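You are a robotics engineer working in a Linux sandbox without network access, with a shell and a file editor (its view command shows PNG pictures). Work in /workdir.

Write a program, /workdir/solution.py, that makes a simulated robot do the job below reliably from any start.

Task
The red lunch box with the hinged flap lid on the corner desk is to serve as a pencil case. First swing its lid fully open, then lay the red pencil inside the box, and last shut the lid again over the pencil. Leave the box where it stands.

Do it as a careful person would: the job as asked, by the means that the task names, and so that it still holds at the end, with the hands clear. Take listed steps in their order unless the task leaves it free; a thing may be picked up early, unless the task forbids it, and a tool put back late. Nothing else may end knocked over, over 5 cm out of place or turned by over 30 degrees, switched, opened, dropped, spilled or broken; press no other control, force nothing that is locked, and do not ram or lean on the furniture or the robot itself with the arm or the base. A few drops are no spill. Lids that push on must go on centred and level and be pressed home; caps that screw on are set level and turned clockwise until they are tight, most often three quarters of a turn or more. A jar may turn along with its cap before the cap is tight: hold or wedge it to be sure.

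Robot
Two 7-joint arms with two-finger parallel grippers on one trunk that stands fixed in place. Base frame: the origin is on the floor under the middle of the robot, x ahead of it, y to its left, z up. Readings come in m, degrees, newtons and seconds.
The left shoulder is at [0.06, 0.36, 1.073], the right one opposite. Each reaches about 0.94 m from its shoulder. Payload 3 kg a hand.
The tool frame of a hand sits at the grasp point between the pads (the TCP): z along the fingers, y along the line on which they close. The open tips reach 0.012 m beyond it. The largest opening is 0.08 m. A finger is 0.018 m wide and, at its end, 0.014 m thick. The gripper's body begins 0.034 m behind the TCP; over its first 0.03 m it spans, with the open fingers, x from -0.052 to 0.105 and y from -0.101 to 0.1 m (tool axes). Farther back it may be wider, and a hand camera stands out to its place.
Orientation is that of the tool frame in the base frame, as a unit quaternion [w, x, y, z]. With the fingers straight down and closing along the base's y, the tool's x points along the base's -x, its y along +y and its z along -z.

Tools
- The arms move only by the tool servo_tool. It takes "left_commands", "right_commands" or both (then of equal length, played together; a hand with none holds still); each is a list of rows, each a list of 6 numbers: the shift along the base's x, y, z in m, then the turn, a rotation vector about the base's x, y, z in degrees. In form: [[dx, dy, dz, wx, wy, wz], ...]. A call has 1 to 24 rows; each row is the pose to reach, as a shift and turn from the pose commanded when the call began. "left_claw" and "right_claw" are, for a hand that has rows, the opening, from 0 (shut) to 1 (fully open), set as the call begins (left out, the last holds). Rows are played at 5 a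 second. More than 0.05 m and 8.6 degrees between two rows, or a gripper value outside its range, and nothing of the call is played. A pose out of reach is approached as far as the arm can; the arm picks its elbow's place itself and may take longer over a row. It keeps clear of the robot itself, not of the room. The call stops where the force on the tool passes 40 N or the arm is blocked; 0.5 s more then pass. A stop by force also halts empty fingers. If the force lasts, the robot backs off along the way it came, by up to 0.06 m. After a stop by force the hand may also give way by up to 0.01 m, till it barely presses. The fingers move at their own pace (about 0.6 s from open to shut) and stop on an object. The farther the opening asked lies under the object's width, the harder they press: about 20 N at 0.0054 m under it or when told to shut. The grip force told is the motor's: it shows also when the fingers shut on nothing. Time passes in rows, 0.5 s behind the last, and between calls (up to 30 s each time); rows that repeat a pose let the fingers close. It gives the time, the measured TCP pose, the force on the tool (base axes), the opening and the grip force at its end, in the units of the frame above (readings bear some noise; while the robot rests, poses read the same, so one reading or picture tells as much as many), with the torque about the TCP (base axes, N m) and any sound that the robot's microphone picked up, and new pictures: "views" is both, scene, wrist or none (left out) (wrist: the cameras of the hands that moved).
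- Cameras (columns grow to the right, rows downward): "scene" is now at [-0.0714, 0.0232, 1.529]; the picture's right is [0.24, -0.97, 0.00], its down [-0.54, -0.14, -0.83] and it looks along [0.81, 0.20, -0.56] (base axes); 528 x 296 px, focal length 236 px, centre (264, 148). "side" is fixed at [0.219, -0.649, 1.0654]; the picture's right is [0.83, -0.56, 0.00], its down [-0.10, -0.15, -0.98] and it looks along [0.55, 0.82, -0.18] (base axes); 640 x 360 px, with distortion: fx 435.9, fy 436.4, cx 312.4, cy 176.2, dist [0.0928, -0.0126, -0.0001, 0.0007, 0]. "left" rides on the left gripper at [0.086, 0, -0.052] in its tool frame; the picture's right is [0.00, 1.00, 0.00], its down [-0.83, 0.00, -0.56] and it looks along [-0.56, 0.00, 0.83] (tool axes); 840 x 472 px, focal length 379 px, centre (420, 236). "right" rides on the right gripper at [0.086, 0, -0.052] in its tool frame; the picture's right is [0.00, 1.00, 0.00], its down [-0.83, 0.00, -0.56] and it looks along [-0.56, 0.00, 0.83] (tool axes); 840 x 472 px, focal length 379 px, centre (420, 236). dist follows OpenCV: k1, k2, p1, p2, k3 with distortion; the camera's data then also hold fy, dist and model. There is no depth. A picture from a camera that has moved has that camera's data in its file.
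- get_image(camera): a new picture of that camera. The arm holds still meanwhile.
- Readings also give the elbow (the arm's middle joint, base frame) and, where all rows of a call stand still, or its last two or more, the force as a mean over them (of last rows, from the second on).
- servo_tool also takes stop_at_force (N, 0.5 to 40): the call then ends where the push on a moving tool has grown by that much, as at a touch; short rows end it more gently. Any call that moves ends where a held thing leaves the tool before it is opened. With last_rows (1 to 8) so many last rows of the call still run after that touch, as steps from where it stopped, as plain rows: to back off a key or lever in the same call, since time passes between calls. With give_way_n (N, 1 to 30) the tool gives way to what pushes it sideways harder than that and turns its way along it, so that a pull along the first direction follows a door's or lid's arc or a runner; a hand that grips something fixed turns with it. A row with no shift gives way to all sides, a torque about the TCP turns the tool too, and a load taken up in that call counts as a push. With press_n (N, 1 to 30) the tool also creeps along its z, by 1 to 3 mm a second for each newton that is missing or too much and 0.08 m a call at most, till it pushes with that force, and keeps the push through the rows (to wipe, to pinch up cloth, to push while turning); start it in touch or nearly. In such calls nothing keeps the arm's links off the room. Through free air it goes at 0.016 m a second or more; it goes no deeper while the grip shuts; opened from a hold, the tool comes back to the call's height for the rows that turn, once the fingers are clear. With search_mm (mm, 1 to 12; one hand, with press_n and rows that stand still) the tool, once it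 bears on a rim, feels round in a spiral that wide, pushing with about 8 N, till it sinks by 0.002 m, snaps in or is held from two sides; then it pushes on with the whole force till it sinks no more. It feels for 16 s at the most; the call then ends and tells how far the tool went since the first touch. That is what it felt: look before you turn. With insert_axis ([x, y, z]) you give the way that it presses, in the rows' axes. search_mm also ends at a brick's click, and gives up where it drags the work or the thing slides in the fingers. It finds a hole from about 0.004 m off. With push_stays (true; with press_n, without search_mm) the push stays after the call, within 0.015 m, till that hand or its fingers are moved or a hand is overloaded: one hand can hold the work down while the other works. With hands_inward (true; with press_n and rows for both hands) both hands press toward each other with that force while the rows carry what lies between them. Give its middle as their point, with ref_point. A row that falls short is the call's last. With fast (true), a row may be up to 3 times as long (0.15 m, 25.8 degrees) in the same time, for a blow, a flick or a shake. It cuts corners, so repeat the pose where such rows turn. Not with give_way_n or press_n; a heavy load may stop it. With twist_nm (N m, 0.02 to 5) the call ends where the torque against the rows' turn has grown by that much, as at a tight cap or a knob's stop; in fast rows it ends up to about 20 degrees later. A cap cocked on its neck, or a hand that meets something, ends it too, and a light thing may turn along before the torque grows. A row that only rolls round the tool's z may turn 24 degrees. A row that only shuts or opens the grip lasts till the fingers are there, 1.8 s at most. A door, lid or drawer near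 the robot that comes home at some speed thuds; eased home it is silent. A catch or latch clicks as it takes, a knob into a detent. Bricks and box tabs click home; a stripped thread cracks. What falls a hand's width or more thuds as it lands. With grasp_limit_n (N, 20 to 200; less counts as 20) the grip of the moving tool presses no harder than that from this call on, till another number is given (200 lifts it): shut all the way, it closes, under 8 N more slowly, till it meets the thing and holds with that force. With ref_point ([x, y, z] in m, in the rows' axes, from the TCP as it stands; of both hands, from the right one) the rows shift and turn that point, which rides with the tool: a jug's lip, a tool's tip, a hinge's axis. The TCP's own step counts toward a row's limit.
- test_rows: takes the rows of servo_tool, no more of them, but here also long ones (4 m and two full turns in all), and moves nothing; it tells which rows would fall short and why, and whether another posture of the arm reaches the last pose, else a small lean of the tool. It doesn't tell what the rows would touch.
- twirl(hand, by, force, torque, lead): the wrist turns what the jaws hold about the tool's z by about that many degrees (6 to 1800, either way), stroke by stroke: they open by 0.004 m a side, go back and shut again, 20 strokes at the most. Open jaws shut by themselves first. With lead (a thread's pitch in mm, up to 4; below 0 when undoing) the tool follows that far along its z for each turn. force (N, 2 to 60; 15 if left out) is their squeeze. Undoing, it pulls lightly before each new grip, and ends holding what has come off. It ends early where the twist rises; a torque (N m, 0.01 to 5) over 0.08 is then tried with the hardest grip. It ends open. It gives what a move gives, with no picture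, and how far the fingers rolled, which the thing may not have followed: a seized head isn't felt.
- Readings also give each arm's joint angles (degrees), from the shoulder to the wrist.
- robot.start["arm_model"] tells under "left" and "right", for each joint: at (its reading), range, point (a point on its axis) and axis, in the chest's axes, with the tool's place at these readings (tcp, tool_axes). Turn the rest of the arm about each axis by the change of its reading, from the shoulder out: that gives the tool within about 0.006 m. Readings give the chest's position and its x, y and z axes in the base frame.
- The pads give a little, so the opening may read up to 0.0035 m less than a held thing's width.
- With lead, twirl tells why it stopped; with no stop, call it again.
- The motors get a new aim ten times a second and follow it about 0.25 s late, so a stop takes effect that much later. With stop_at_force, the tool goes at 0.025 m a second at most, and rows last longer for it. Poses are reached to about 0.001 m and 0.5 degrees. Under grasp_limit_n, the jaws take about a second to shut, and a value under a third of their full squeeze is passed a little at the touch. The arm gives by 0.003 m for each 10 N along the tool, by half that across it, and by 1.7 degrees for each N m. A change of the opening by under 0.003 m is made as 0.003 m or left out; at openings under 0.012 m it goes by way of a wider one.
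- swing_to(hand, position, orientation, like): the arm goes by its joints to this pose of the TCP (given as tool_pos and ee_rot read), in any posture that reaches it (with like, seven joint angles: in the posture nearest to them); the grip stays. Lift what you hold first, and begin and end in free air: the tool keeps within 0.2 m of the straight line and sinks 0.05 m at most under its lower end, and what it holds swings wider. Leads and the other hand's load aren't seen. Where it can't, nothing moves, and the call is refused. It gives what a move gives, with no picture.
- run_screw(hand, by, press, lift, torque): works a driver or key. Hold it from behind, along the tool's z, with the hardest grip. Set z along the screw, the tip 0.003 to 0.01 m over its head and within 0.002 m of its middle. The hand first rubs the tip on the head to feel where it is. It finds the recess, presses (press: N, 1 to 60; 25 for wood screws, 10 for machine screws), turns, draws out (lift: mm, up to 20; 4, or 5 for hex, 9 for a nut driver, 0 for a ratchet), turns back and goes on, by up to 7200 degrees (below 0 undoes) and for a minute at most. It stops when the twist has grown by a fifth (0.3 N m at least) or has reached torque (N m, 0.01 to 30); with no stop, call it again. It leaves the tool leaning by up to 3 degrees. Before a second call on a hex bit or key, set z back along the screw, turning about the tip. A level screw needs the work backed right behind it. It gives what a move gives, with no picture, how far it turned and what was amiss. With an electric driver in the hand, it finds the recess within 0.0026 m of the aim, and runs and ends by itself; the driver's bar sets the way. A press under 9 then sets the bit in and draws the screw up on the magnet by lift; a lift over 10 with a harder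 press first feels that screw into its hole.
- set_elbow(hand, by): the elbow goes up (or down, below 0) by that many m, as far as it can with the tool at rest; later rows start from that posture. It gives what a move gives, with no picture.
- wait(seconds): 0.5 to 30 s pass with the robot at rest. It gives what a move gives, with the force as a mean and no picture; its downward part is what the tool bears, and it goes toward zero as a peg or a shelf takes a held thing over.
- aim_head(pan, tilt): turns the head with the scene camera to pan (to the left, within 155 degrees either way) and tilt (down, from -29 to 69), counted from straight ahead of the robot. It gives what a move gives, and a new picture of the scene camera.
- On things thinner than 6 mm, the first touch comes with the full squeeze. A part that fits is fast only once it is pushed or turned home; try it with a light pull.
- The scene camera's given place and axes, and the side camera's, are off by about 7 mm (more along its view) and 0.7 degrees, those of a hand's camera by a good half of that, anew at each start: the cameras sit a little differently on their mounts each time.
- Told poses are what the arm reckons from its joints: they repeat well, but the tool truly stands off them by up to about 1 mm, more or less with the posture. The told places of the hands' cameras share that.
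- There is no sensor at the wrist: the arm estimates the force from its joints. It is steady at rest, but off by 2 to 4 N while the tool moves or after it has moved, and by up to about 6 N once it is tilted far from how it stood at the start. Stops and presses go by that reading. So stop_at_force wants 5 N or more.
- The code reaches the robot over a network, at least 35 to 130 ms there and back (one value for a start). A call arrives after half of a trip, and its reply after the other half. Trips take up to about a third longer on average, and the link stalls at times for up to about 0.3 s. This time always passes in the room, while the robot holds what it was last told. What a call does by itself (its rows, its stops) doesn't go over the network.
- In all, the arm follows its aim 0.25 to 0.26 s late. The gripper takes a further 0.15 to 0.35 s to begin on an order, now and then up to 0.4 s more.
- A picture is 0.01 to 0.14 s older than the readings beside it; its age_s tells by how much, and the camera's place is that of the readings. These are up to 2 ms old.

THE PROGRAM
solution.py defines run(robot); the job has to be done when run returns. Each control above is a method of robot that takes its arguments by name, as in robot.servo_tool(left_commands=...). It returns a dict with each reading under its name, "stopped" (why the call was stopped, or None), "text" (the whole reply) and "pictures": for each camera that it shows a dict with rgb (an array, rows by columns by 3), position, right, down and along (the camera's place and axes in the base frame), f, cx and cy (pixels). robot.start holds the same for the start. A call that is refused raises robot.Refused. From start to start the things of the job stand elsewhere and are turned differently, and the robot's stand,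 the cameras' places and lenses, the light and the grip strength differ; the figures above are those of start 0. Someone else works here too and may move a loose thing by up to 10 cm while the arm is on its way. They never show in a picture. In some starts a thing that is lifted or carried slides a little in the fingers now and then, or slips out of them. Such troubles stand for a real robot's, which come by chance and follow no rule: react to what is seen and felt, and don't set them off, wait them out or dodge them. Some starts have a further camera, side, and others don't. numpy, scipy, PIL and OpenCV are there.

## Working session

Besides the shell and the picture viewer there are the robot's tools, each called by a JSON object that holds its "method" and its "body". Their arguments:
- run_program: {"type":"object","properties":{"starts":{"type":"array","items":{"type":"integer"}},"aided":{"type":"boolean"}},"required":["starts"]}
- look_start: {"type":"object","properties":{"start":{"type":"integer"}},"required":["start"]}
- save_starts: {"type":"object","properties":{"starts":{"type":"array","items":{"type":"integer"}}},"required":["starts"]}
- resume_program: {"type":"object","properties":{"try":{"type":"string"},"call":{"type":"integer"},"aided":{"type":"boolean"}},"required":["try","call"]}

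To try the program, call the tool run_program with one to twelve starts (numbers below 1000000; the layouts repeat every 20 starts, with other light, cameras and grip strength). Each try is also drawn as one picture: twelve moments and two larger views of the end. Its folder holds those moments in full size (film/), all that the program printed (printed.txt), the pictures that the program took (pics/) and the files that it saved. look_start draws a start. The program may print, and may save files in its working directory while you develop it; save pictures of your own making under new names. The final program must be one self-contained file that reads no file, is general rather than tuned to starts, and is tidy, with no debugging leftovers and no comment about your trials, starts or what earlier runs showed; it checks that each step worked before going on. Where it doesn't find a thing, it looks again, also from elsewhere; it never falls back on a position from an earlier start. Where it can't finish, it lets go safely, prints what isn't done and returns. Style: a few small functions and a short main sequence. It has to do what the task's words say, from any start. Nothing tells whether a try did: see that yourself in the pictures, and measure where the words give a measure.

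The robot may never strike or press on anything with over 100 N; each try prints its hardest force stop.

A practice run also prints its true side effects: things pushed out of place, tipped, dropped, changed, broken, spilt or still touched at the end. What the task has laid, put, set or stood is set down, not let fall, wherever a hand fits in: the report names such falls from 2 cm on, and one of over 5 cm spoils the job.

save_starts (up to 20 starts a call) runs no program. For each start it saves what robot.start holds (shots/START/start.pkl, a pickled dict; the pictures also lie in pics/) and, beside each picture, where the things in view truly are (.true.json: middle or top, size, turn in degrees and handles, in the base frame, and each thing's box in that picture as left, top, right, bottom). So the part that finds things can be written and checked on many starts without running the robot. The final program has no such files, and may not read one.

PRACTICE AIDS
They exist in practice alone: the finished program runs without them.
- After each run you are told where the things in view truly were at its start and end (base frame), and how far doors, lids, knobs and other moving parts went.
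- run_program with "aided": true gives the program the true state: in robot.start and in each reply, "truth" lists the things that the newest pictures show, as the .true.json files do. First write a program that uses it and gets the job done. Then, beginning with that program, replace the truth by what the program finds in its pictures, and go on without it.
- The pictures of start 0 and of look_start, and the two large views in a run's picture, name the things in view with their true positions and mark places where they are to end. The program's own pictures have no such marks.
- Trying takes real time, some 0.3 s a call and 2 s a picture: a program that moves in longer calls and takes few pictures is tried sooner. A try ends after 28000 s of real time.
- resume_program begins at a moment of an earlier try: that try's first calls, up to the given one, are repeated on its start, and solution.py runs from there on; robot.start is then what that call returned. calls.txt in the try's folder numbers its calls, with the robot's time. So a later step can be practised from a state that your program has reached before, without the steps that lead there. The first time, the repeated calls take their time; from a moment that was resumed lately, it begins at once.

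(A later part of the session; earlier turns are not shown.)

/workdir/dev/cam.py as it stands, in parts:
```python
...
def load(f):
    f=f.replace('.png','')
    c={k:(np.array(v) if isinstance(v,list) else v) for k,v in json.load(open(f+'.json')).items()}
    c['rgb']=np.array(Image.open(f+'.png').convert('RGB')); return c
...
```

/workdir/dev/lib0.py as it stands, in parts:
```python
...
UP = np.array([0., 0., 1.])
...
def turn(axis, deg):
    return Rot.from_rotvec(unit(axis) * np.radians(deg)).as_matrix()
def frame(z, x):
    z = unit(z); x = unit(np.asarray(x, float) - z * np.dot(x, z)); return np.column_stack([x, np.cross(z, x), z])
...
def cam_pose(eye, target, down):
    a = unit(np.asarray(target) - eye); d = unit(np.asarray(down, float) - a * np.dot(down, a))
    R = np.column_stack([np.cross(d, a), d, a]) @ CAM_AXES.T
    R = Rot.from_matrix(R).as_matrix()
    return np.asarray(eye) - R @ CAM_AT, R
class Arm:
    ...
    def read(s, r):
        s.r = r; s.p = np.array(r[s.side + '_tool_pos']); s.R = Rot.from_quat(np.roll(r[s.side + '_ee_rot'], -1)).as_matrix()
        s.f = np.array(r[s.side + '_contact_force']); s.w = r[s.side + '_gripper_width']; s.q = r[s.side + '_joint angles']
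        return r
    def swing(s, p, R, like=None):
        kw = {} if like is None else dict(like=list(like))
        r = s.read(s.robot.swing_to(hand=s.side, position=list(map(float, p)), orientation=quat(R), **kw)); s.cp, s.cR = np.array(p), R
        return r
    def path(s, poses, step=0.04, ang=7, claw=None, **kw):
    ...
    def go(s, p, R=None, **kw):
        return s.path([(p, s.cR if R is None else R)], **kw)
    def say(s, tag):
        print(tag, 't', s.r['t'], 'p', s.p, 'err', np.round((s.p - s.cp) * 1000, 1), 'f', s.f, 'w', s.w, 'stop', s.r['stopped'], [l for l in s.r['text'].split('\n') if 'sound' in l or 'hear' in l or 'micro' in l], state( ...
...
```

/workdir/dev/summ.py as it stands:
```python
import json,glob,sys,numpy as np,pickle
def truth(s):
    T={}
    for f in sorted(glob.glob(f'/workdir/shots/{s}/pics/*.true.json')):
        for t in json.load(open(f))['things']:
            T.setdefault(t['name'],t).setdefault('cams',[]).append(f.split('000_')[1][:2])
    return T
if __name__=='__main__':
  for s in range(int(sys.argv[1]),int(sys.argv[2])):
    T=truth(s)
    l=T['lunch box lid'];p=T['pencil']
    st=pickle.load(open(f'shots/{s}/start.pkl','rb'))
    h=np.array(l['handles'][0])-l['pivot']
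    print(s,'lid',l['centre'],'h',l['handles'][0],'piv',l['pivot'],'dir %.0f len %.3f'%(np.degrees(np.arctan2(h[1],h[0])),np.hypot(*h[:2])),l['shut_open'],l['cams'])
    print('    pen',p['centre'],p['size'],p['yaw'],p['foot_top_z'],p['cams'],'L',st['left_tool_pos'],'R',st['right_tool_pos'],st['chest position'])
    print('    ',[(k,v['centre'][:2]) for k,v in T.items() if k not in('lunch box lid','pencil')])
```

View /workdir/start0/pics/000_scene.png

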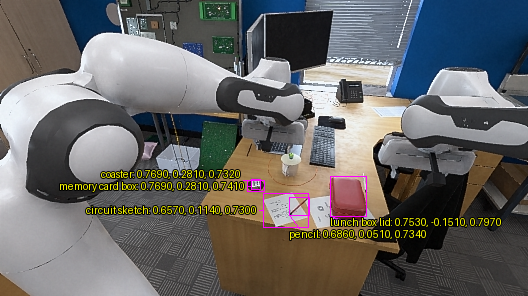

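```bash
cd /workdir; cat > dev/tab.py <<'E'
import sys; sys.path.insert(0,'dev')
from summ import *
np.set_printoptions(suppress=True,precision=3,linewidth=200)
for s in range(20):
    T=truth(s); l=T['lunch box lid']; p=T['pencil']
    h=np.array(l['handles'][0])-l['pivot']
    S=np.array(T['circuit sketch']['centre'][:2]) if 'circuit sketch' in T else np.array([np.nan]*2)
    c=np.array(l['centre'][:2]); pc=np.array(p['centre'][:2])
    print(s,'S',S,'box',c,'rel',c-S,'dir %4.0f'%np.degrees(np.arctan2(h[1],h[0])),'pen',pc,'rel',pc-S,'yaw',p['yaw'], p['centre'][2], l['cams'],p['cams'])
print(json.dumps(truth(19),indent=0).replace('\n',' ')[:4000])
st=pickle.load(open('shots/19/start.pkl','rb'))
print(st['arm_model'])
E
python3 dev/tab.py
```

```text
0 S [0.657 0.114] box [ 0.753 -0.151] rel [ 0.096 -0.265] dir  -87 pen [0.686 0.051] rel [ 0.029 -0.063] yaw -30.0 0.734 ['le', 'ri', 'sc', 'si'] ['le', 'ri', 'sc', 'si']
1 S [0.757 0.114] box [ 0.865 -0.106] rel [ 0.108 -0.22 ] dir  -96 pen [0.752 0.128] rel [-0.005  0.014] yaw -142.0 0.734 ['le', 'ri', 'sc', 'si'] ['le', 'ri', 'sc', 'si']
2 S [0.707 0.114] box [ 0.753 -0.111] rel [ 0.046 -0.225] dir -106 pen [0.744 0.097] rel [ 0.037 -0.017] yaw 57.0 0.734 ['le', 'ri', 'sc', 'si'] ['le', 'ri', 'sc', 'si']
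3 S [nan nan] box [ 0.768 -0.049] rel [nan nan] dir   31 pen [0.788 0.255] rel [nan nan] yaw -168.0 0.734 ['le', 'ri', 'sc', 'si'] ['le', 'ri', 'sc', 'si']
4 S [0.707 0.064] box [ 0.786 -0.193] rel [ 0.079 -0.257] dir -167 pen [0.761 0.075] rel [0.054 0.011] yaw 92.0 0.734 ['le', 'ri', 'sc', 'si'] ['le', 'ri', 'sc', 'si']
5 S [0.657 0.264] box [0.658 0.058] rel [ 0.001 -0.206] dir   90 pen [0.6   0.327] rel [-0.057  0.063] yaw 132.0 0.734 ['le', 'ri', 'sc', 'si'] ['le', 'ri', 'sc', 'si']
6 S [0.607 0.114] box [ 0.635 -0.111] rel [ 0.028 -0.225] dir  165 pen [0.602 0.185] rel [-0.005  0.071] yaw 76.0 0.734 ['le', 'ri', 'sc', 'si'] ['le', 'ri', 'sc', 'si']
7 S [0.707 0.164] box [ 0.715 -0.085] rel [ 0.008 -0.249] dir   84 pen [0.77  0.171] rel [0.063 0.007] yaw 103.0 0.734 ['le', 'ri', 'sc', 'si'] ['le', 'ri', 'sc', 'si']
8 S [0.757 0.114] box [ 0.804 -0.136] rel [ 0.047 -0.25 ] dir  147 pen [0.783 0.069] rel [ 0.026 -0.045] yaw 47.0 0.734 ['le', 'ri', 'sc', 'si'] ['le', 'ri', 'sc', 'si']
9 S [0.657 0.214] box [ 0.697 -0.043] rel [ 0.04  -0.257] dir  136 pen [0.679 0.222] rel [0.022 0.008] yaw 59.0 0.734 ['le', 'ri', 'sc', 'si'] ['le', 'ri', 'sc', 'si']
10 S [0.707 0.114] box [ 0.765 -0.197] rel [ 0.058 -0.311] dir   45 pen [0.764 0.098] rel [ 0.057 -0.016] yaw -139.0 0.734 ['le', 'ri', 'sc', 'si'] ['le', 'ri', 'sc', 'si']
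11 S [0.657 0.114] box [ 0.677 -0.123] rel [ 0.02  -0.237] dir  -84 pen [0.76  0.134] rel [0.103 0.02 ] yaw 123.0 0.734 ['le', 'ri', 'sc', 'si'] ['le', 'ri', 'sc', 'si']
12 S [0.557 0.064] box [ 0.553 -0.216] rel [-0.004 -0.28 ] dir -115 pen [0.619 0.006] rel [ 0.062 -0.058] yaw 111.0 0.734 ['le', 'ri', 'sc', 'si'] ['le', 'ri', 'sc', 'si']
13 S [0.707 0.064] box [ 0.771 -0.162] rel [ 0.064 -0.226] dir -100 pen [0.767 0.085] rel [0.06  0.021] yaw -50.0 0.734 ['le', 'ri', 'sc', 'si'] ['le', 'ri', 'sc', 'si']
14 S [0.707 0.214] box [ 0.716 -0.044] rel [ 0.009 -0.258] dir   60 pen [0.709 0.283] rel [0.002 0.069] yaw -49.0 0.734 ['le', 'ri', 'sc', 'si'] ['le', 'ri', 'sc', 'si']
15 S [0.657 0.114] box [ 0.709 -0.141] rel [ 0.052 -0.255] dir   19 pen [0.654 0.193] rel [-0.003  0.079] yaw -94.0 0.734 ['le', 'ri', 'sc', 'si'] ['le', 'ri', 'sc', 'si']
16 S [0.707 0.264] box [0.716 0.039] rel [ 0.009 -0.225] dir  115 pen [0.71  0.287] rel [0.003 0.023] yaw 149.0 0.734 ['le', 'ri', 'sc', 'si'] ['le', 'ri', 'sc', 'si']
17 S [0.707 0.214] box [ 0.837 -0.017] rel [ 0.13  -0.231] dir   91 pen [0.678 0.291] rel [-0.029  0.077] yaw 18.0 0.734 ['le', 'ri', 'sc', 'si'] ['le', 'ri', 'sc', 'si']
18 S [0.707 0.064] box [ 0.754 -0.211] rel [ 0.047 -0.275] dir   63 pen [0.746 0.133] rel [0.039 0.069] yaw -172.0 0.734 ['le', 'ri', 'sc', 'si'] ['le', 'ri', 'sc', 'si']
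19 S [0.607 0.164] box [ 0.695 -0.105] rel [ 0.088 -0.269] dir  178 pen [0.551 0.116] rel [-0.056 -0.048] yaw -130.0 0.734 ['le', 'ri', 'sc', 'si'] ['le', 'ri', 'sc', 'si']
{ "lunch box lid": { "name": "lunch box lid", "centre": [ 0.695, -0.105, 0.797 ], "handles": [ [ 0.626, -0.103, 0.781 ] ], "moves": "turns", "axis": [ 0.02, 1.0, 0.0 ], "pivot": [ 0.769, -0.107, 0.775 ], "now": -0.0, "shut_open": [ 0.0, 105.0 ], "box": [ 34, 55, 283, 200 ], "cams": [ "le", "ri", "sc", "si" ] }, "pencil": { "name": "pencil", "centre": [ 0.551, 0.116, 0.734 ], "size": [ 0.142, 0.008, 0.007 ], "yaw": -130.0, "tilt": 0, "foot_top_z": [ 0.73, 0.738 ], "box": [ 411, 0, 442, 25 ], "cams": [ "le", "ri", "sc", "si" ] }, "fleece wrap": { "name": "fleece wrap", "centre": [ 0.77, -0.461, 0.79 ], "corners": [ [ 0.554, -0.162, 0.704 ], [ 0.521, -0.209, 0.736 ], [ 0.999, -0.623, 0.945 ], [ 1.067, -0.541, 0.765 ] ], "top_z": 1.022, "own_corners": [ [ 1.067, -0.541, 0.765 ], [ 0.585, -0.187, 0.658 ], [ 0.689, -0.447, 0.42 ], [ 0.968, -0.583, 0.594 ] ], "lies_open": 0.17, "box": [ 0, 0, 49, 116 ], "cams": [ "le", "ri", "sc", "si" ] }, "mug cover": { "name": "mug cover", "centre": [ 0.865, 0.179, 0.834 ], "size": [ 0.104, 0.104, 0.038 ], "yaw": 0.0, "tilt": 0, "foot_top_z": [ 0.815, 0.853 ], "box": [ 399, 244, 484, 309 ], "cams": [ "le", "ri", "sc", "si" ] }, "lunch box": { "name": "lunch box", "centre": [ 0.698, -0.105, 0.752 ], "size": [ 0.21, 0.138, 0.043 ], "yaw": -91.0, "tilt": 0, "foot_top_z": [ 0.73, 0.773 ], "box": [ 66, 54, 288, 180 ], "cams": [ "le", "ri", "sc", "si" ] }, "circuit sketch": { "name": "circuit sketch", "centre": [ 0.607, 0.164, 0.73 ], "corners": [ [ 0.633, 0.27, 0.73 ], [ 0.499, 0.182, 0.73 ], [ 0.581, 0.058, 0.73 ], [ 0.714, 0.146, 0.73 ] ], "top_z": 0.731, "own_corners": [ [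 0.499, 0.182, 0.73 ], [ 0.581, 0.058, 0.73 ], [ 0.714, 0.146, 0.73 ], [ 0.633, 0.27, 0.73 ] ], "lies_open": 1.0, "box": [ 324, 0, 530, 133 ], "cams": [ "le", "ri", "sc", "si" ] }, "timing sketch": { "name": "timing sketch", "centre": [ 0.662, -0.068, 0.73 ], "corners": [ [ 0.682, 0.084, 0.73 ], [ 0.532, 0.015, 0.731 ], [ 0.641, -0.221, 0.73 ], [ 0.791, -0.152, 0.73 ] ], "top_z": 0.731, "own_corners": [ [ 0.641, -0.221, 0.73 ], [ 0.791, -0.152, 0.73 ], [ 0.682, 0.084, 0.73 ], [ 0.532, 0.015, 0.731 ] ], "lies_open": 1.0, "box": [ 82, 0, 359, 141 ], "cams": [ "le", "ri", "sc", "si" ] }, "mug": { "name": "mug", "centre": [ 0.847, 0.182, 0.773 ], "size": [ 0.123, 0.084, 0.085 ], "yaw": 170.0, "tilt": 0, "foot_top_z": [ 0.73, 0.815 ], "handles": [ [ 0.793, 0.192, 0.778 ] ], "box": [ 407, 201, 472, 258 ], "cams": [ "le", "ri", "sc", "si" ] }, "memory card box": { "name": "memory card box", "centre": [ 0.719, 0.331, 0.741 ], "size": [ 0.055, 0.04, 0.014 ], "yaw": 20.0, "tilt": 0, "foot_top_z": [ 0.734, 0.748 ], "box": [ 550, 111, 594, 168 ], "cams": [ "le", "ri", "sc", "si" ] }, "silver first monitor": { "name": "silver first monitor", "centre": [ 0.975, 0.389, 1.245 ], "handles": [ [ 0.644, 0.316, 1.254 ] ], "moves": "turns", "axis": [ 0.0, 0.0, 1.0 ], "pivot": [ 0.963, 0.453, 1.254 ], "now": 0.0, "shut_open": [ 0.0, 25.0 ], "box": [ 764, 348, 840, 472 ], "cams": [ "le", "ri", "sc", "si" ] }, "test wire": { "name": "test wire", "centre": [ 0.834, 0.184, 0.731 ], "corners": [ [ 0.802, 0.268, 0.731 ], [ 0.776, 0.111, 0.731 ], [ 0.931, 0.046, 0.731 ], [ 0.967, 0.295, 0.731 ] ], "top_z": 0.731, "box": [ 342, 166, 526, 292 ], "cams": [ "le", "ri", "sc", "si" ] }, "coaster": { "name": "coaster", "centre": [ 0.719, 0.331, 0.732 ], "size": [ 0.084, 0.084, 0.004 ], "yaw": 0.0, "tilt":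 0, "foot_top_z": [ 0.73, 0.734 ], "box": [ 533, 101, 607, 171 ], "cams": [ "le", "ri", "sc", "si" ] }, "pen": { "name": "pen", "centre": [ 0.871, -0.2, 0.734 ], "size": [ 0.142, 0.008, 0.007 ], "yaw": 0.0, "tilt": 0, "foot_top_z": [ 0.73, 0.737 ], "box": [ 144, 198, 186, 281 ], "cams": [ "le", "ri", "sc", "si" ] } }
{'left': {'at': [14.64, 11.42, 5.05, 97.06, -1.09, 71.5, 19.93], 'range': [[-164.0, 164.0], [-99.0, 99.0], [-164.0, 164.0], [6.0, 174.0], [-164.0, 164.0], [-33.0, 179.0], [-209.0, 119.0]], 'point': [[0.06, 0.36, 0.0], [0.06, 0.36, 0.0], [0.1205, 0.3442, 0.3097], [0.1966, 0.3168, 0.2935], [0.5642, 0.1851, 0.2503], [0.5642, 0.1851, 0.2503], [0.647, 0.1552, 0.1434]], 'axis': [[0.0, 0.0, -1.0], [0.2528, 0.9675, 0.0], [-0.1916, 0.0501, -0.9802], [0.3353, 0.9419, -0.0174], [-0.8919, 0.3234, 0.3162], [0.341, 0.94, 0.0006], [-0.0012, -0.0002, 1.0]], 'slides': [False, False, False, False, False, False, False], 'tcp': [0.6471, 0.1552, 0.0434], 'tool_axes': [[-1.0, 0.0003, -0.0012], [0.0003, 1.0, 0.0002], [0.0012, 0.0002, -1.0]]}, 'right': {'at': [5.57, -2.29, 1.41, 123.36, 0.04, 58.88, 6.95], 'range': [[-164.0, 164.0], [-99.0, 99.0], [-164.0, 164.0], [6.0, 174.0], [-164.0, 164.0], [-33.0, 179.0], [-209.0, 119.0]], 'point': [[0.06, -0.36, 0.0], [0.06, -0.36, 0.0], [0.0474, -0.3612, 0.3157], [0.1292, -0.3512, 0.319], [0.498, -0.3063, 0.1915], [0.498, -0.3063, 0.1915], [0.5854, -0.2956, 0.0846]], 'axis': [[0.0, 0.0, 1.0], [-0.097, 0.9953, 0.0], [-0.0398, -0.0039, 0.9992], [-0.1213, 0.9926, -0.001], [0.8502, 0.1034, -0.5161], [-0.121, 0.9927, -0.0004], [0.0008, -0.0003, -1.0]], 'slides': [False, False, False, False, False, False, False], 'tcp': [0.5855, -0.2957, -0.0154], 'tool_axes': [[-1.0, 0.0001, -0.0008], [0.0001, 1.0, -0.0003], [0.0008, -0.0003, -1.0]]}}
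```

```bash
cd /workdir; cat dev/mont.py; cat dev/last.sh; python3 dev/mont.py dev/m.jpg 4 500 $(for i in $(seq 0 19); do echo shots/$i/pics/000_scene.png; done); ls runs | tail -3; ls runs/033_start19 runs/033_start19/pics
```

```text
import sys,glob
from PIL import Image,ImageDraw
# usage: mont.py out cols width files...
out,cols,w=sys.argv[1],int(sys.argv[2]),int(sys.argv[3]); fs=sys.argv[4:]
crop=None
if fs[0].startswith('crop='): crop=tuple(map(int,fs[0][5:].split(','))); fs=fs[1:]
ims=[Image.open(f).convert('RGB') for f in fs]
if crop: ims=[i.crop(crop) for i in ims]
h=int(w*ims[0].height/ims[0].width)
W=Image.new('RGB',(w*cols,h*((len(ims)+cols-1)//cols)))
for i,(f,im) in enumerate(zip(fs,ims)):
    im=im.resize((w,h),Image.BICUBIC); ImageDraw.Draw(im).text((3,3),f.replace('runs/','').replace('pics/','')[-32:],fill=(0,255,0)); W.paste(im,(w*(i%cols),h*(i//cols)))
W.save(out,quality=90)
#!/bin/bash
cd /workdir; d=$(ls -d runs/* | tail -1); echo $d; cut -c1-${1:-230} $d/printed.txt | grep -v '^\.\.\.\.'; python3 dev/mont.py dev/m.jpg ${2:-3} ${3:-560} $(ls $d/pics/*.png | grep -v /000_)
031_start19
032_start19
033_start19
runs/033_start19:
calls.txt
film
film.png
pics
printed.txt
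solution.py

runs/033_start19/pics:
000_left.json
000_left.png
000_right.json
000_right.png
000_scene.json
000_scene.png
000_side.json
000_side.png
034_left.json
034_left.png
039_right.json
039_right.png
040_scene.json
040_scene.png
```

View /workdir/dev/m.jpg

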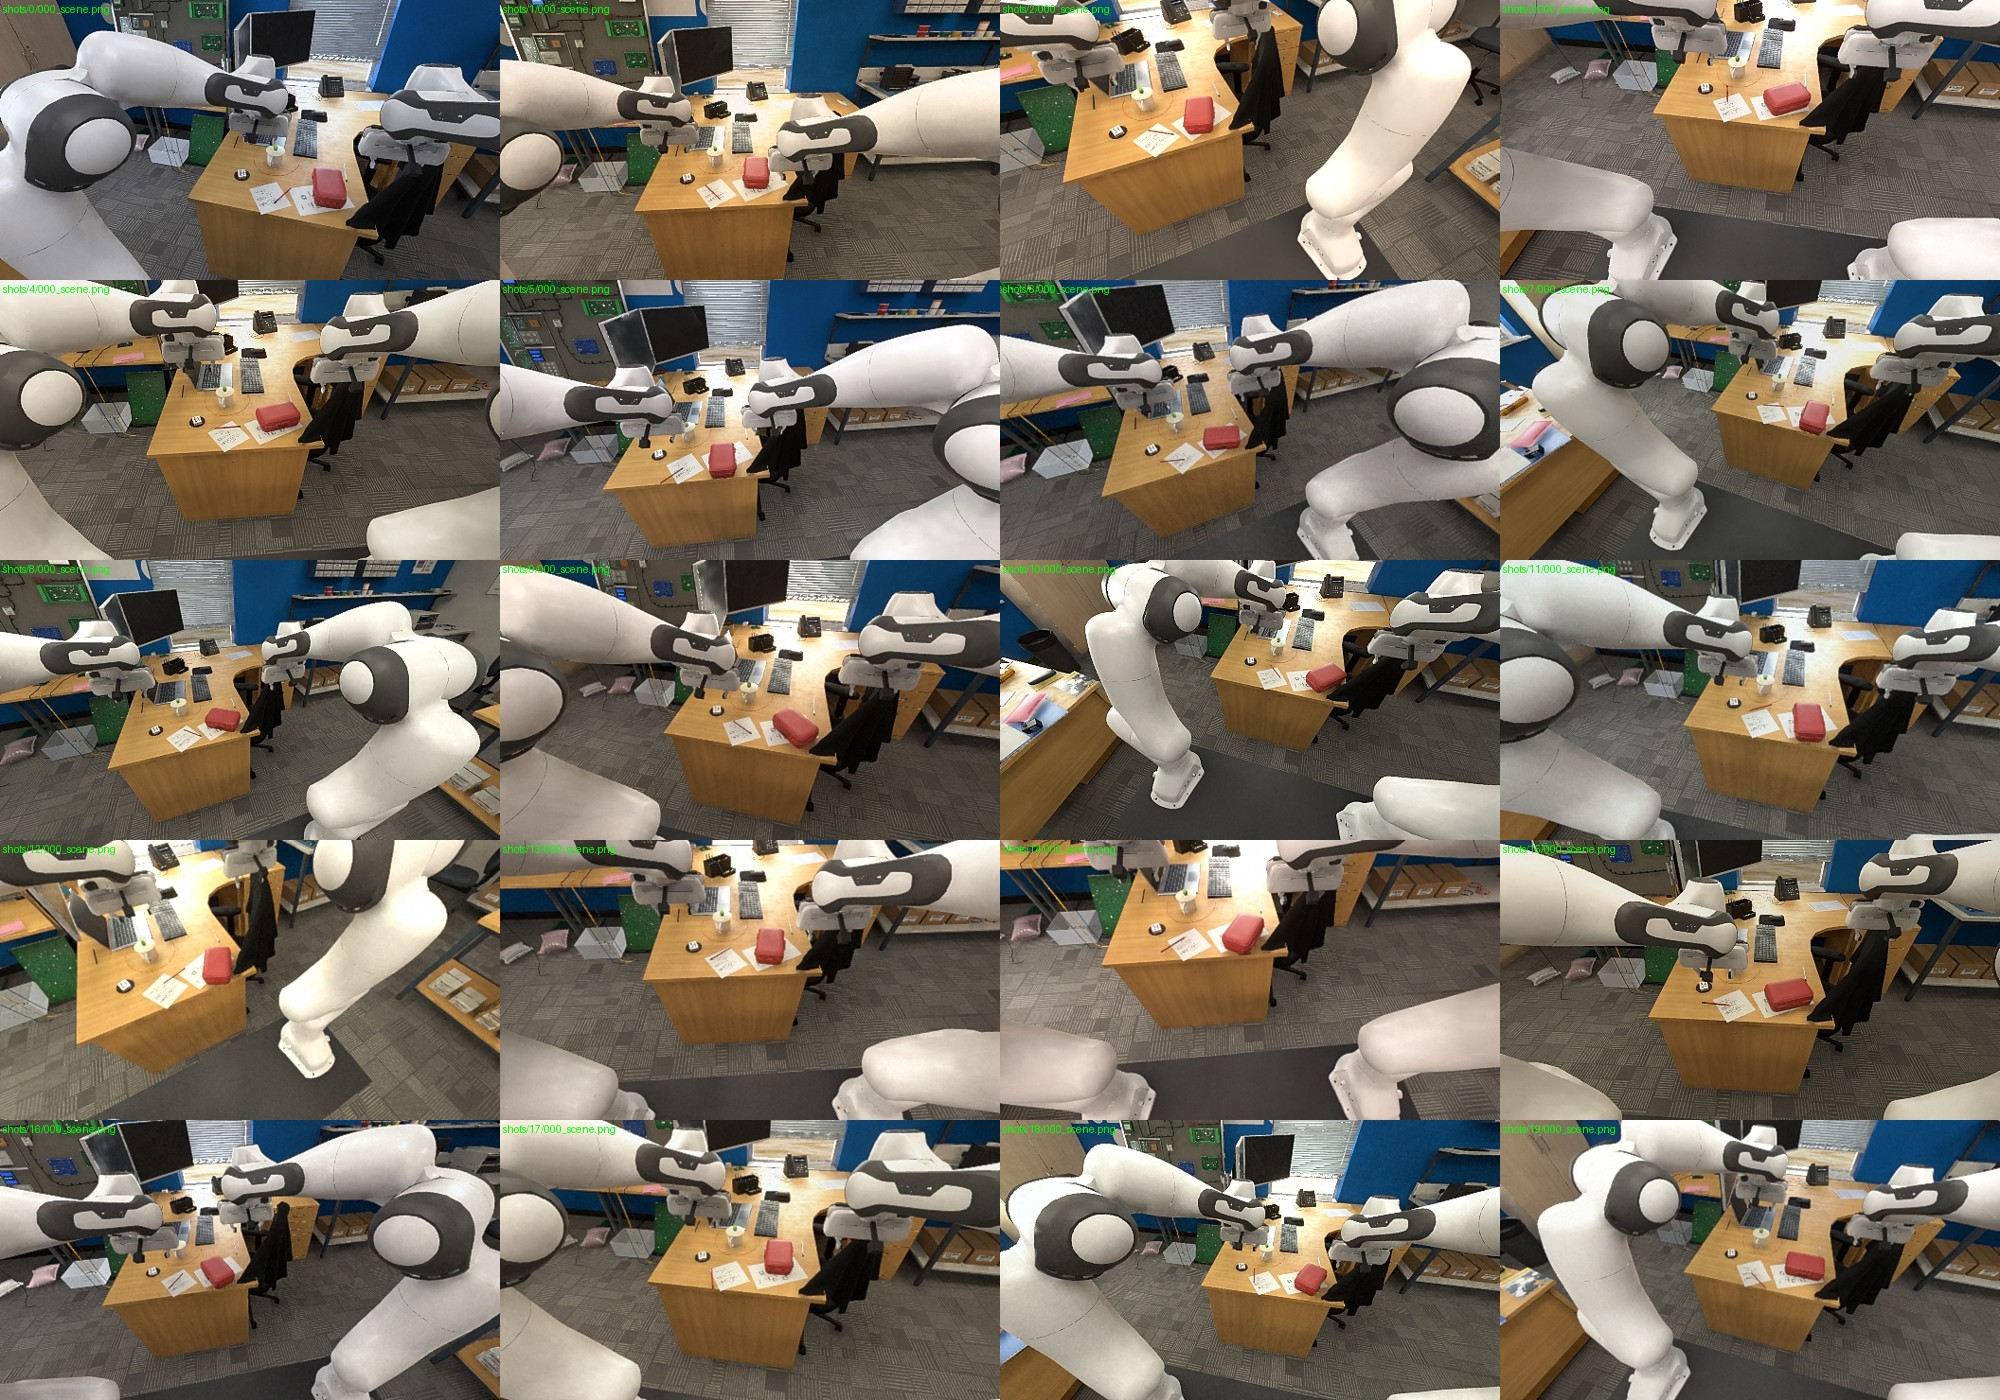

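```bash
cd /workdir; cat > dev/e32.py <<'E'
np.set_printoptions(suppress=True, linewidth=200, precision=3)
def run(robot):
    L, A = Arm(robot, 'left'), Arm(robot, 'right')
    c = np.array([.42, -.17, 1.0])
    L.go([.40, .30, 1.1])
    A.go(c); A.say('a'); print(A.q)
    p, R = cam_pose(np.array([.42, .22, 1.07]), c + [0, 0, .07], -UP)
    L.swing(p, R); L.say('l'); print(L.q)
    robot.get_image(camera='left')
    for d in (90, 180):
        A.go(c, turn(UP, d) @ frame(-UP, [-1, 0, 0])); print(A.q, A.p, A.R)
        robot.get_image(camera='left')
    A.go(c, frame([0, 1, 0], UP)); print(A.q, A.p, A.R)
    robot.get_image(camera='left')
    A.go(c, frame(-UP, [-1, 0, 0])); print(A.q)
    r = A.read(robot.set_elbow(hand='right', by=-.15)); print('elbow', A.q, r['right_elbow'])
    for k in range(3):
        A.go(c + [.1, 0, 0]); A.go(c); print(A.q, A.r['right_elbow'])
    p, R = cam_pose(np.array([.35, -.45, 1.05]), np.array([.8, -.4, .8]), -UP)
    A.swing(p, R); robot.get_image(camera='right')
    p, R = cam_pose(np.array([.65, -.35, 1.25]), np.array([.8, -.35, .75]), [-1, 0, 0])
    A.swing(p, R); robot.get_image(camera='right')
    print('.' * 1500)
E
cat dev/lib0.py dev/e32.py > solution.py
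```

```text
(no output)
```

{"method": "run_program", "body": {"starts": [19], "aided": true}}

```text
start 19: the program crashed; ended at 4 s after 3 calls; force stops 0; side effects: none; picture: runs/034_start19/film.png
truly, at the start (base frame, m): lunch box lid middle [0.695, -0.105, 0.797], turned to -0.0 degrees (shut 0.0, open 105.0); pencil middle [0.551, 0.116, 0.734], turned -130.0 degrees; fleece wrap middle [0.77, -0.461, 0.79], its own corners [[1.067, -0.541, 0.765], [0.585, -0.187, 0.658], [0.689, -0.447, 0.42], [0.968, -0.583, 0.594]], 17% lying open; mug cover middle [0.865, 0.179, 0.834], turned 0.0 degrees; lunch box middle [0.698, -0.105, 0.752], turned -91.0 degrees; circuit sketch middle [0.607, 0.164, 0.73], its own corners [[0.499, 0.182, 0.73], [0.581, 0.058, 0.73], [0.714, 0.146, 0.73], [0.633, 0.27, 0.73]], 100% lying open; timing sketch middle [0.662, -0.068, 0.73], its own corners [[0.641, -0.221, 0.73], [0.791, -0.152, 0.73], [0.682, 0.084, 0.73], [0.532, 0.015, 0.731]], 100% lying open; mug middle [0.847, 0.182, 0.773], turned 170.0 degrees; memory card box middle [0.719, 0.331, 0.741], turned 20.0 degrees; silver first monitor middle [0.975, 0.389, 1.245], turned to 0.0 degrees (shut 0.0, open 25.0); test wire middle [0.834, 0.184, 0.731]; coaster middle [0.719, 0.331, 0.732], turned 0.0 degrees; pen middle [0.871, -0.2, 0.734], turned 0.0 degrees
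truly, at the end (base frame, m): lunch box lid middle [0.695, -0.105, 0.797], turned to -0.0 degrees (shut 0.0, open 105.0); pencil middle [0.551, 0.116, 0.734], turned -130.0 degrees; timing sketch middle [0.662, -0.068, 0.73], its own corners [[0.641, -0.221, 0.73], [0.791, -0.152, 0.73], [0.682, 0.084, 0.73], [0.532, 0.015, 0.731]], 100% lying open; lunch box middle [0.698, -0.105, 0.752], turned -91.0 degrees; circuit sketch middle [0.607, 0.164, 0.73], its own corners [[0.499, 0.182, 0.73], [0.581, 0.058, 0.73], [0.714, 0.146, 0.73], [0.633, 0.27, 0.73]], 100% lying open
truly, parts that move: lunch box lid turns from 0 (shut) to 105 (open) degrees: -0 at the start, -0 to -0 on the way, -0 at the end; silver first monitor turns from 0 (shut) to 25 (open) degrees: 0 at the start, 0 to 0 on the way, 0 at the end
a t 4.0 p [ 0.42 -0.17  1.  ] err [-0.4 -0.3 -0.2] f [ 0.   0.5 -0.8] w 0.0801 stop None [] ((-0.0, [0.769, -0.107, 0.775]), ([0.698, -0.105, 0.752], -91.0, 0))
[15.2, -19.4, 12.8, 150.3, 5.4, 48.7, 23.9]
Traceback (most recent call last):
  File "solution.py", line 81, in run
    L.swing(p, R); L.say('l'); print(L.q)
    ~~~~~~~^^^^^^
  File "solution.py", line 28, in swing
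    r = s.read(s.robot.swing_to(hand=s.side, position=list(map(float, p)), orientation=quat(R), **kw)); s.cp, s.cR = np.array(p), R
               ~~~~~~~~~~~~~~~~^^^^^^^^^^^^^^^^^^^^^^^^^^^^^^^^^^^^^^^^^^^^^^^^^^^^^^^^^^^^^^^^^^^^^^
Refused: it found no way there; nothing moved
```

```bash
cd /workdir; bash dev/last.sh 200 2 840
```

```text
runs/034_start19
a t 4.0 p [ 0.42 -0.17  1.  ] err [-0.4 -0.3 -0.2] f [ 0.   0.5 -0.8] w 0.0801 stop None [] ((-0.0, [0.769, -0.107, 0.775]), ([0.698, -0.105, 0.752], -91.0, 0))
[15.2, -19.4, 12.8, 150.3, 5.4, 48.7, 23.9]
Traceback (most recent call last):
  File "solution.py", line 81, in run
    L.swing(p, R); L.say('l'); print(L.q)
    ~~~~~~~^^^^^^
  File "solution.py", line 28, in swing
    r = s.read(s.robot.swing_to(hand=s.side, position=list(map(float, p)), orientation=quat(R), **kw)); s.cp, s.cR = np.array(p), R
               ~~~~~~~~~~~~~~~~^^^^^^^^^^^^^^^^^^^^^^^^^^^^^^^^^^^^^^^^^^^^^^^^^^^^^^^^^^^^^^^^^^^^^^
Refused: it found no way there; nothing movedTraceback (most recent call last):
  File "/workdir/dev/mont.py", line 6, in <module>
    if fs[0].startswith('crop='): crop=tuple(map(int,fs[0][5:].split(','))); fs=fs[1:]
       ~~^^^
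IndexError: list index out of range
```

View /workdir/dev/m.jpg

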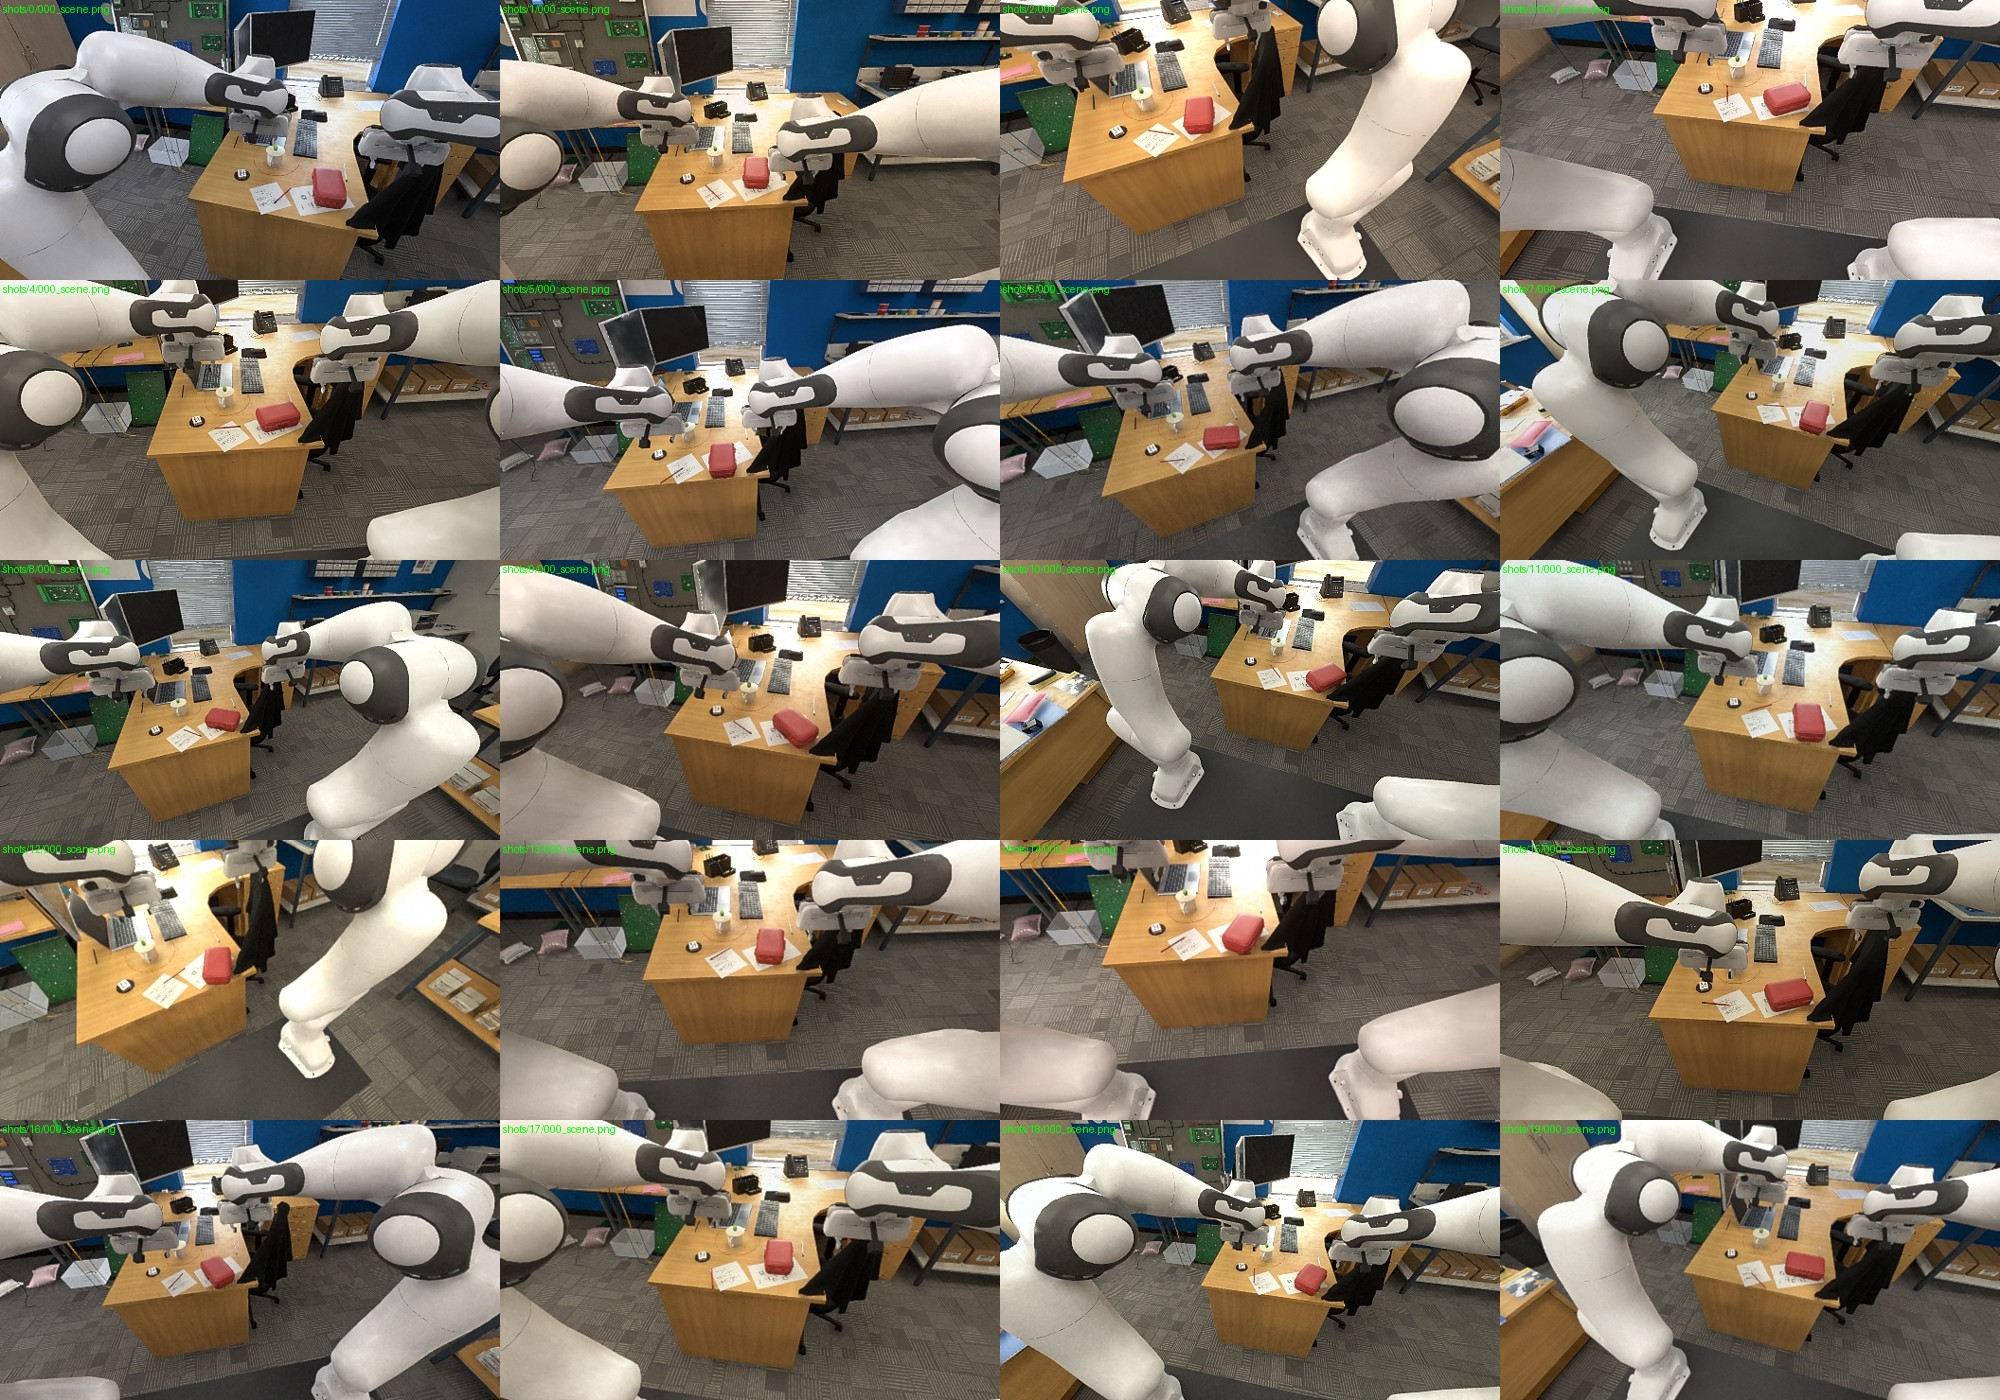

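```bash
cd /workdir; cat > dev/kin.py <<'E'
class Chain:
    """Kinematics of one arm, for many postures at once."""
    def __init__(self, start, side):
        model, chest = start['arm_model'][side], np.array(start['chest position'])
        self.at, self.axis = np.array(model['at']), np.array(model['axis'])
        self.low, self.high = np.array(model['range']).T
        self.point, self.tcp = chest + model['point'], chest + model['tcp']
        self.tool = np.array(model['tool_axes']).T

    def forward(self, q):
        R, t = np.tile(np.eye(3), (len(q), 1, 1)), np.zeros((len(q), 3))
        points, axes = [], []
        for i, (point, axis) in enumerate(zip(self.point, self.axis)):
            points.append(R @ point + t)
            axes.append(R @ axis)
            R = R @ Rot.from_rotvec(np.outer(q[:, i] - self.at[i], axis), degrees=True).as_matrix()
            t = points[-1] - R @ point
        return np.stack(points, 1), np.stack(axes, 1), R @ self.tcp + t, R @ self.tool

    def inverse(self, q, p, R, rounds):
        for _ in range(rounds + 1):
            points, axes, tcp, tool = self.forward(q)
            error = np.hstack([p - tcp, .2 * Rot.from_matrix(R @ tool.transpose(0, 2, 1)).as_rotvec()])
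            J = np.concatenate([np.cross(axes, tcp[:, None] - points), .2 * axes], 2)
            step = np.degrees(J @ np.linalg.solve(J.transpose(0, 2, 1) @ J + 2e-4 * np.eye(6), error[..., None]))[..., 0]
            q = np.clip(q + step / np.maximum(1, abs(step).max(1, keepdims=True) / 25), self.low, self.high)
        return q, np.linalg.norm(error, axis=1)
E
cat > dev/t.py <<'E'
exec(open('dev/lib0.py').read()); exec(open('dev/kin.py').read())
np.set_printoptions(suppress=True,precision=3,linewidth=200)
st=pickle.load(open('shots/19/start.pkl','rb'))
C=Chain(st,'right')
P,A,t,R=C.forward(np.array([[15.2, -19.4, 12.8, 150.3, 5.4, 48.7, 23.9]])); print(t,R,P)
C=Chain(st,'left'); c = np.array([.42, -.17, 1.0])
rng=np.random.default_rng(0)
import time
for down in (-UP,UP,[1,0,0],[-1,0,0]):
    p, R = cam_pose(np.array([.42, .22, 1.07]), c + [0, 0, .07], down)
    t0=time.time();q,e=C.inverse(rng.uniform(C.low,C.high,(200,7))*.5+C.at*.5,p,R,30)
    m=np.minimum(q-C.low,C.high-q).min(1); k=np.argsort(np.where(e<1e-3,abs(q-C.at).sum(1),1e9))[:3]
    print(time.time()-t0,(e<1e-3).sum(),p,'\n',q[k],m[k])
E
python3 dev/t.py
```

```text
[[ 0.419 -0.17   1.   ]] [[[-1.     0.003  0.002]
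  [ 0.003  1.    -0.002]
  [-0.002 -0.002 -1.   ]]] [[[ 0.06  -0.36   1.073]
  [ 0.06  -0.36   1.073]
  [-0.041 -0.387  1.371]
  [ 0.027 -0.35   1.398]
  [ 0.338 -0.205  1.207]
  [ 0.338 -0.205  1.207]
  [ 0.419 -0.17   1.1  ]]]
0.03753066062927246 159 [0.42  0.129 1.028] 
 [[ -2.607  19.706   4.514 149.038  98.722 121.628  13.271]
 [ -3.932  19.751   5.796 149.023  98.49  121.228  13.213]
 [ -4.199  19.761   6.055 149.02   98.444 121.147  13.201]] [24.962 24.977 24.98 ]
0.03700685501098633 174 [0.42  0.129 1.112] 
 [[  14.787  -28.791    0.767  151.039   66.208   61.074 -111.197]
 [  12.723  -28.799    2.552  150.959   66.83    61.905 -111.536]
 [  11.593  -28.816    3.528  150.917   67.167   62.362 -111.717]] [22.961 23.041 23.083]
0.037602901458740234 186 [0.462 0.129 1.07 ] 
 [[ -1.158  12.953   4.957 124.07   66.058 109.513 -50.842]
 [ -0.689  12.946   4.463 124.062  66.113 109.598 -50.874]
 [ -0.485  12.943   4.248 124.059  66.137 109.635 -50.888]] [49.93  49.938 49.941]
0.03645825386047363 12 [0.378 0.129 1.07 ] 
 [[ 43.485 -40.637 -20.646 173.921 139.884  45.71  105.469]
 [ 46.953 -41.425 -24.65  173.562 139.823  44.106 103.237]
 [ 50.184 -42.337 -28.396 173.205 139.834  42.548 101.022]] [0.079 0.438 0.795]
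```

```bash
cd /workdir; sed -i 's/L.swing(p, R); L.say/L.go(p, R); L.say/; s/A.swing(p, R)/A.go(p, R)/' dev/e32.py; cat dev/lib0.py dev/e32.py > solution.py
```

```text
(no output)
```

{"method": "run_program", "body": {"starts": [19], "aided": true}}

```text
start 19: the program ran to its end; ended at 32 s after 22 calls; force stops 0; side effects: none; picture: runs/035_start19/film.png
truly, at the start (base frame, m): lunch box lid middle [0.695, -0.105, 0.797], turned to -0.0 degrees (shut 0.0, open 105.0); pencil middle [0.551, 0.116, 0.734], turned -130.0 degrees; fleece wrap middle [0.77, -0.461, 0.79], its own corners [[1.067, -0.541, 0.765], [0.585, -0.187, 0.658], [0.689, -0.447, 0.42], [0.968, -0.583, 0.594]], 17% lying open; mug cover middle [0.865, 0.179, 0.834], turned 0.0 degrees; lunch box middle [0.698, -0.105, 0.752], turned -91.0 degrees; circuit sketch middle [0.607, 0.164, 0.73], its own corners [[0.499, 0.182, 0.73], [0.581, 0.058, 0.73], [0.714, 0.146, 0.73], [0.633, 0.27, 0.73]], 100% lying open; timing sketch middle [0.662, -0.068, 0.73], its own corners [[0.641, -0.221, 0.73], [0.791, -0.152, 0.73], [0.682, 0.084, 0.73], [0.532, 0.015, 0.731]], 100% lying open; mug middle [0.847, 0.182, 0.773], turned 170.0 degrees; memory card box middle [0.719, 0.331, 0.741], turned 20.0 degrees; silver first monitor middle [0.975, 0.389, 1.245], turned to 0.0 degrees (shut 0.0, open 25.0); test wire middle [0.834, 0.184, 0.731]; coaster middle [0.719, 0.331, 0.732], turned 0.0 degrees; pen middle [0.871, -0.2, 0.734], turned 0.0 degrees
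truly, at the end (base frame, m): lunch box lid middle [0.695, -0.105, 0.797], turned to -0.0 degrees (shut 0.0, open 105.0); pencil middle [0.551, 0.116, 0.734], turned -130.0 degrees; circuit sketch middle [0.607, 0.164, 0.73], its own corners [[0.499, 0.182, 0.73], [0.581, 0.058, 0.73], [0.714, 0.146, 0.73], [0.633, 0.27, 0.73]], 100% lying open; fleece wrap middle [0.77, -0.461, 0.79], its own corners [[1.067, -0.541, 0.765], [0.585, -0.187, 0.658], [0.689, -0.447, 0.42], [0.968, -0.583, 0.594]], 17% lying open; timing sketch middle [0.662, -0.068, 0.73], its own corners [[0.641, -0.221, 0.73], [0.791, -0.152, 0.73], [0.682, 0.084, 0.73], [0.532, 0.015, 0.731]], 100% lying open
truly, parts that move: lunch box lid turns from 0 (shut) to 105 (open) degrees: -0 at the start, -0 to -0 on the way, -0 at the end; silver first monitor turns from 0 (shut) to 25 (open) degrees: 0 at the start, 0 to 0 on the way, 0 at the end
degrees)"]
[83.4, -65.4, -95.1, 169.6, -43.2, 0.5, -209.8]
elbow [83.4, -65.3, -95.1, 169.6, -43.1, 0.4, -209.8] [0.1081, -0.6582, 1.198]
   !! None ["right hand out of reach, approached as far as the arm can: row 3 (row 3: the arm would meet the robot's body; short by 0.021 m and 0.0 degrees)"]
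[85.8, -77.5, -100.6, 161.7, -72.3, 11.3, -188.2] [0.1181, -0.677, 1.1259]
   !! None ["right hand out of reach, approached as far as the arm can: row 3 (row 3: the arm would meet the robot's body; short by 0.021 m and 0.0 degrees)"]
[85.8, -77.8, -100.5, 161.6, -72.2, 11.6, -188.2] [0.118, -0.6767, 1.1249]
   !! None ["right hand out of reach, approached as far as the arm can: row 3 (row 3: the arm would meet the robot's body; short by 0.021 m and 0.0 degrees)"]
[86.1, -77.7, -100.7, 161.4, -72.6, 11.5, -188.0] [0.1192, -0.6769, 1.125]
   !! None ["right hand out of reach, approached as far as the arm can: row 1 (row 1: the arm would meet the robot's body; short by 0.024 m and 6.0 degrees)"]
............................................................................................................................................................................................................................................................................................................................................................................................................................................................................................................................................................................................................................................................................................................................................................................................................................................................................................................................................................................................................................................................................................................................................................................................................................................................................................................................................................................................................................................................................................................................................................
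```

```bash
cd /workdir; bash dev/last.sh 200 2 840 | head -1
```

```text
runs/035_start19
```

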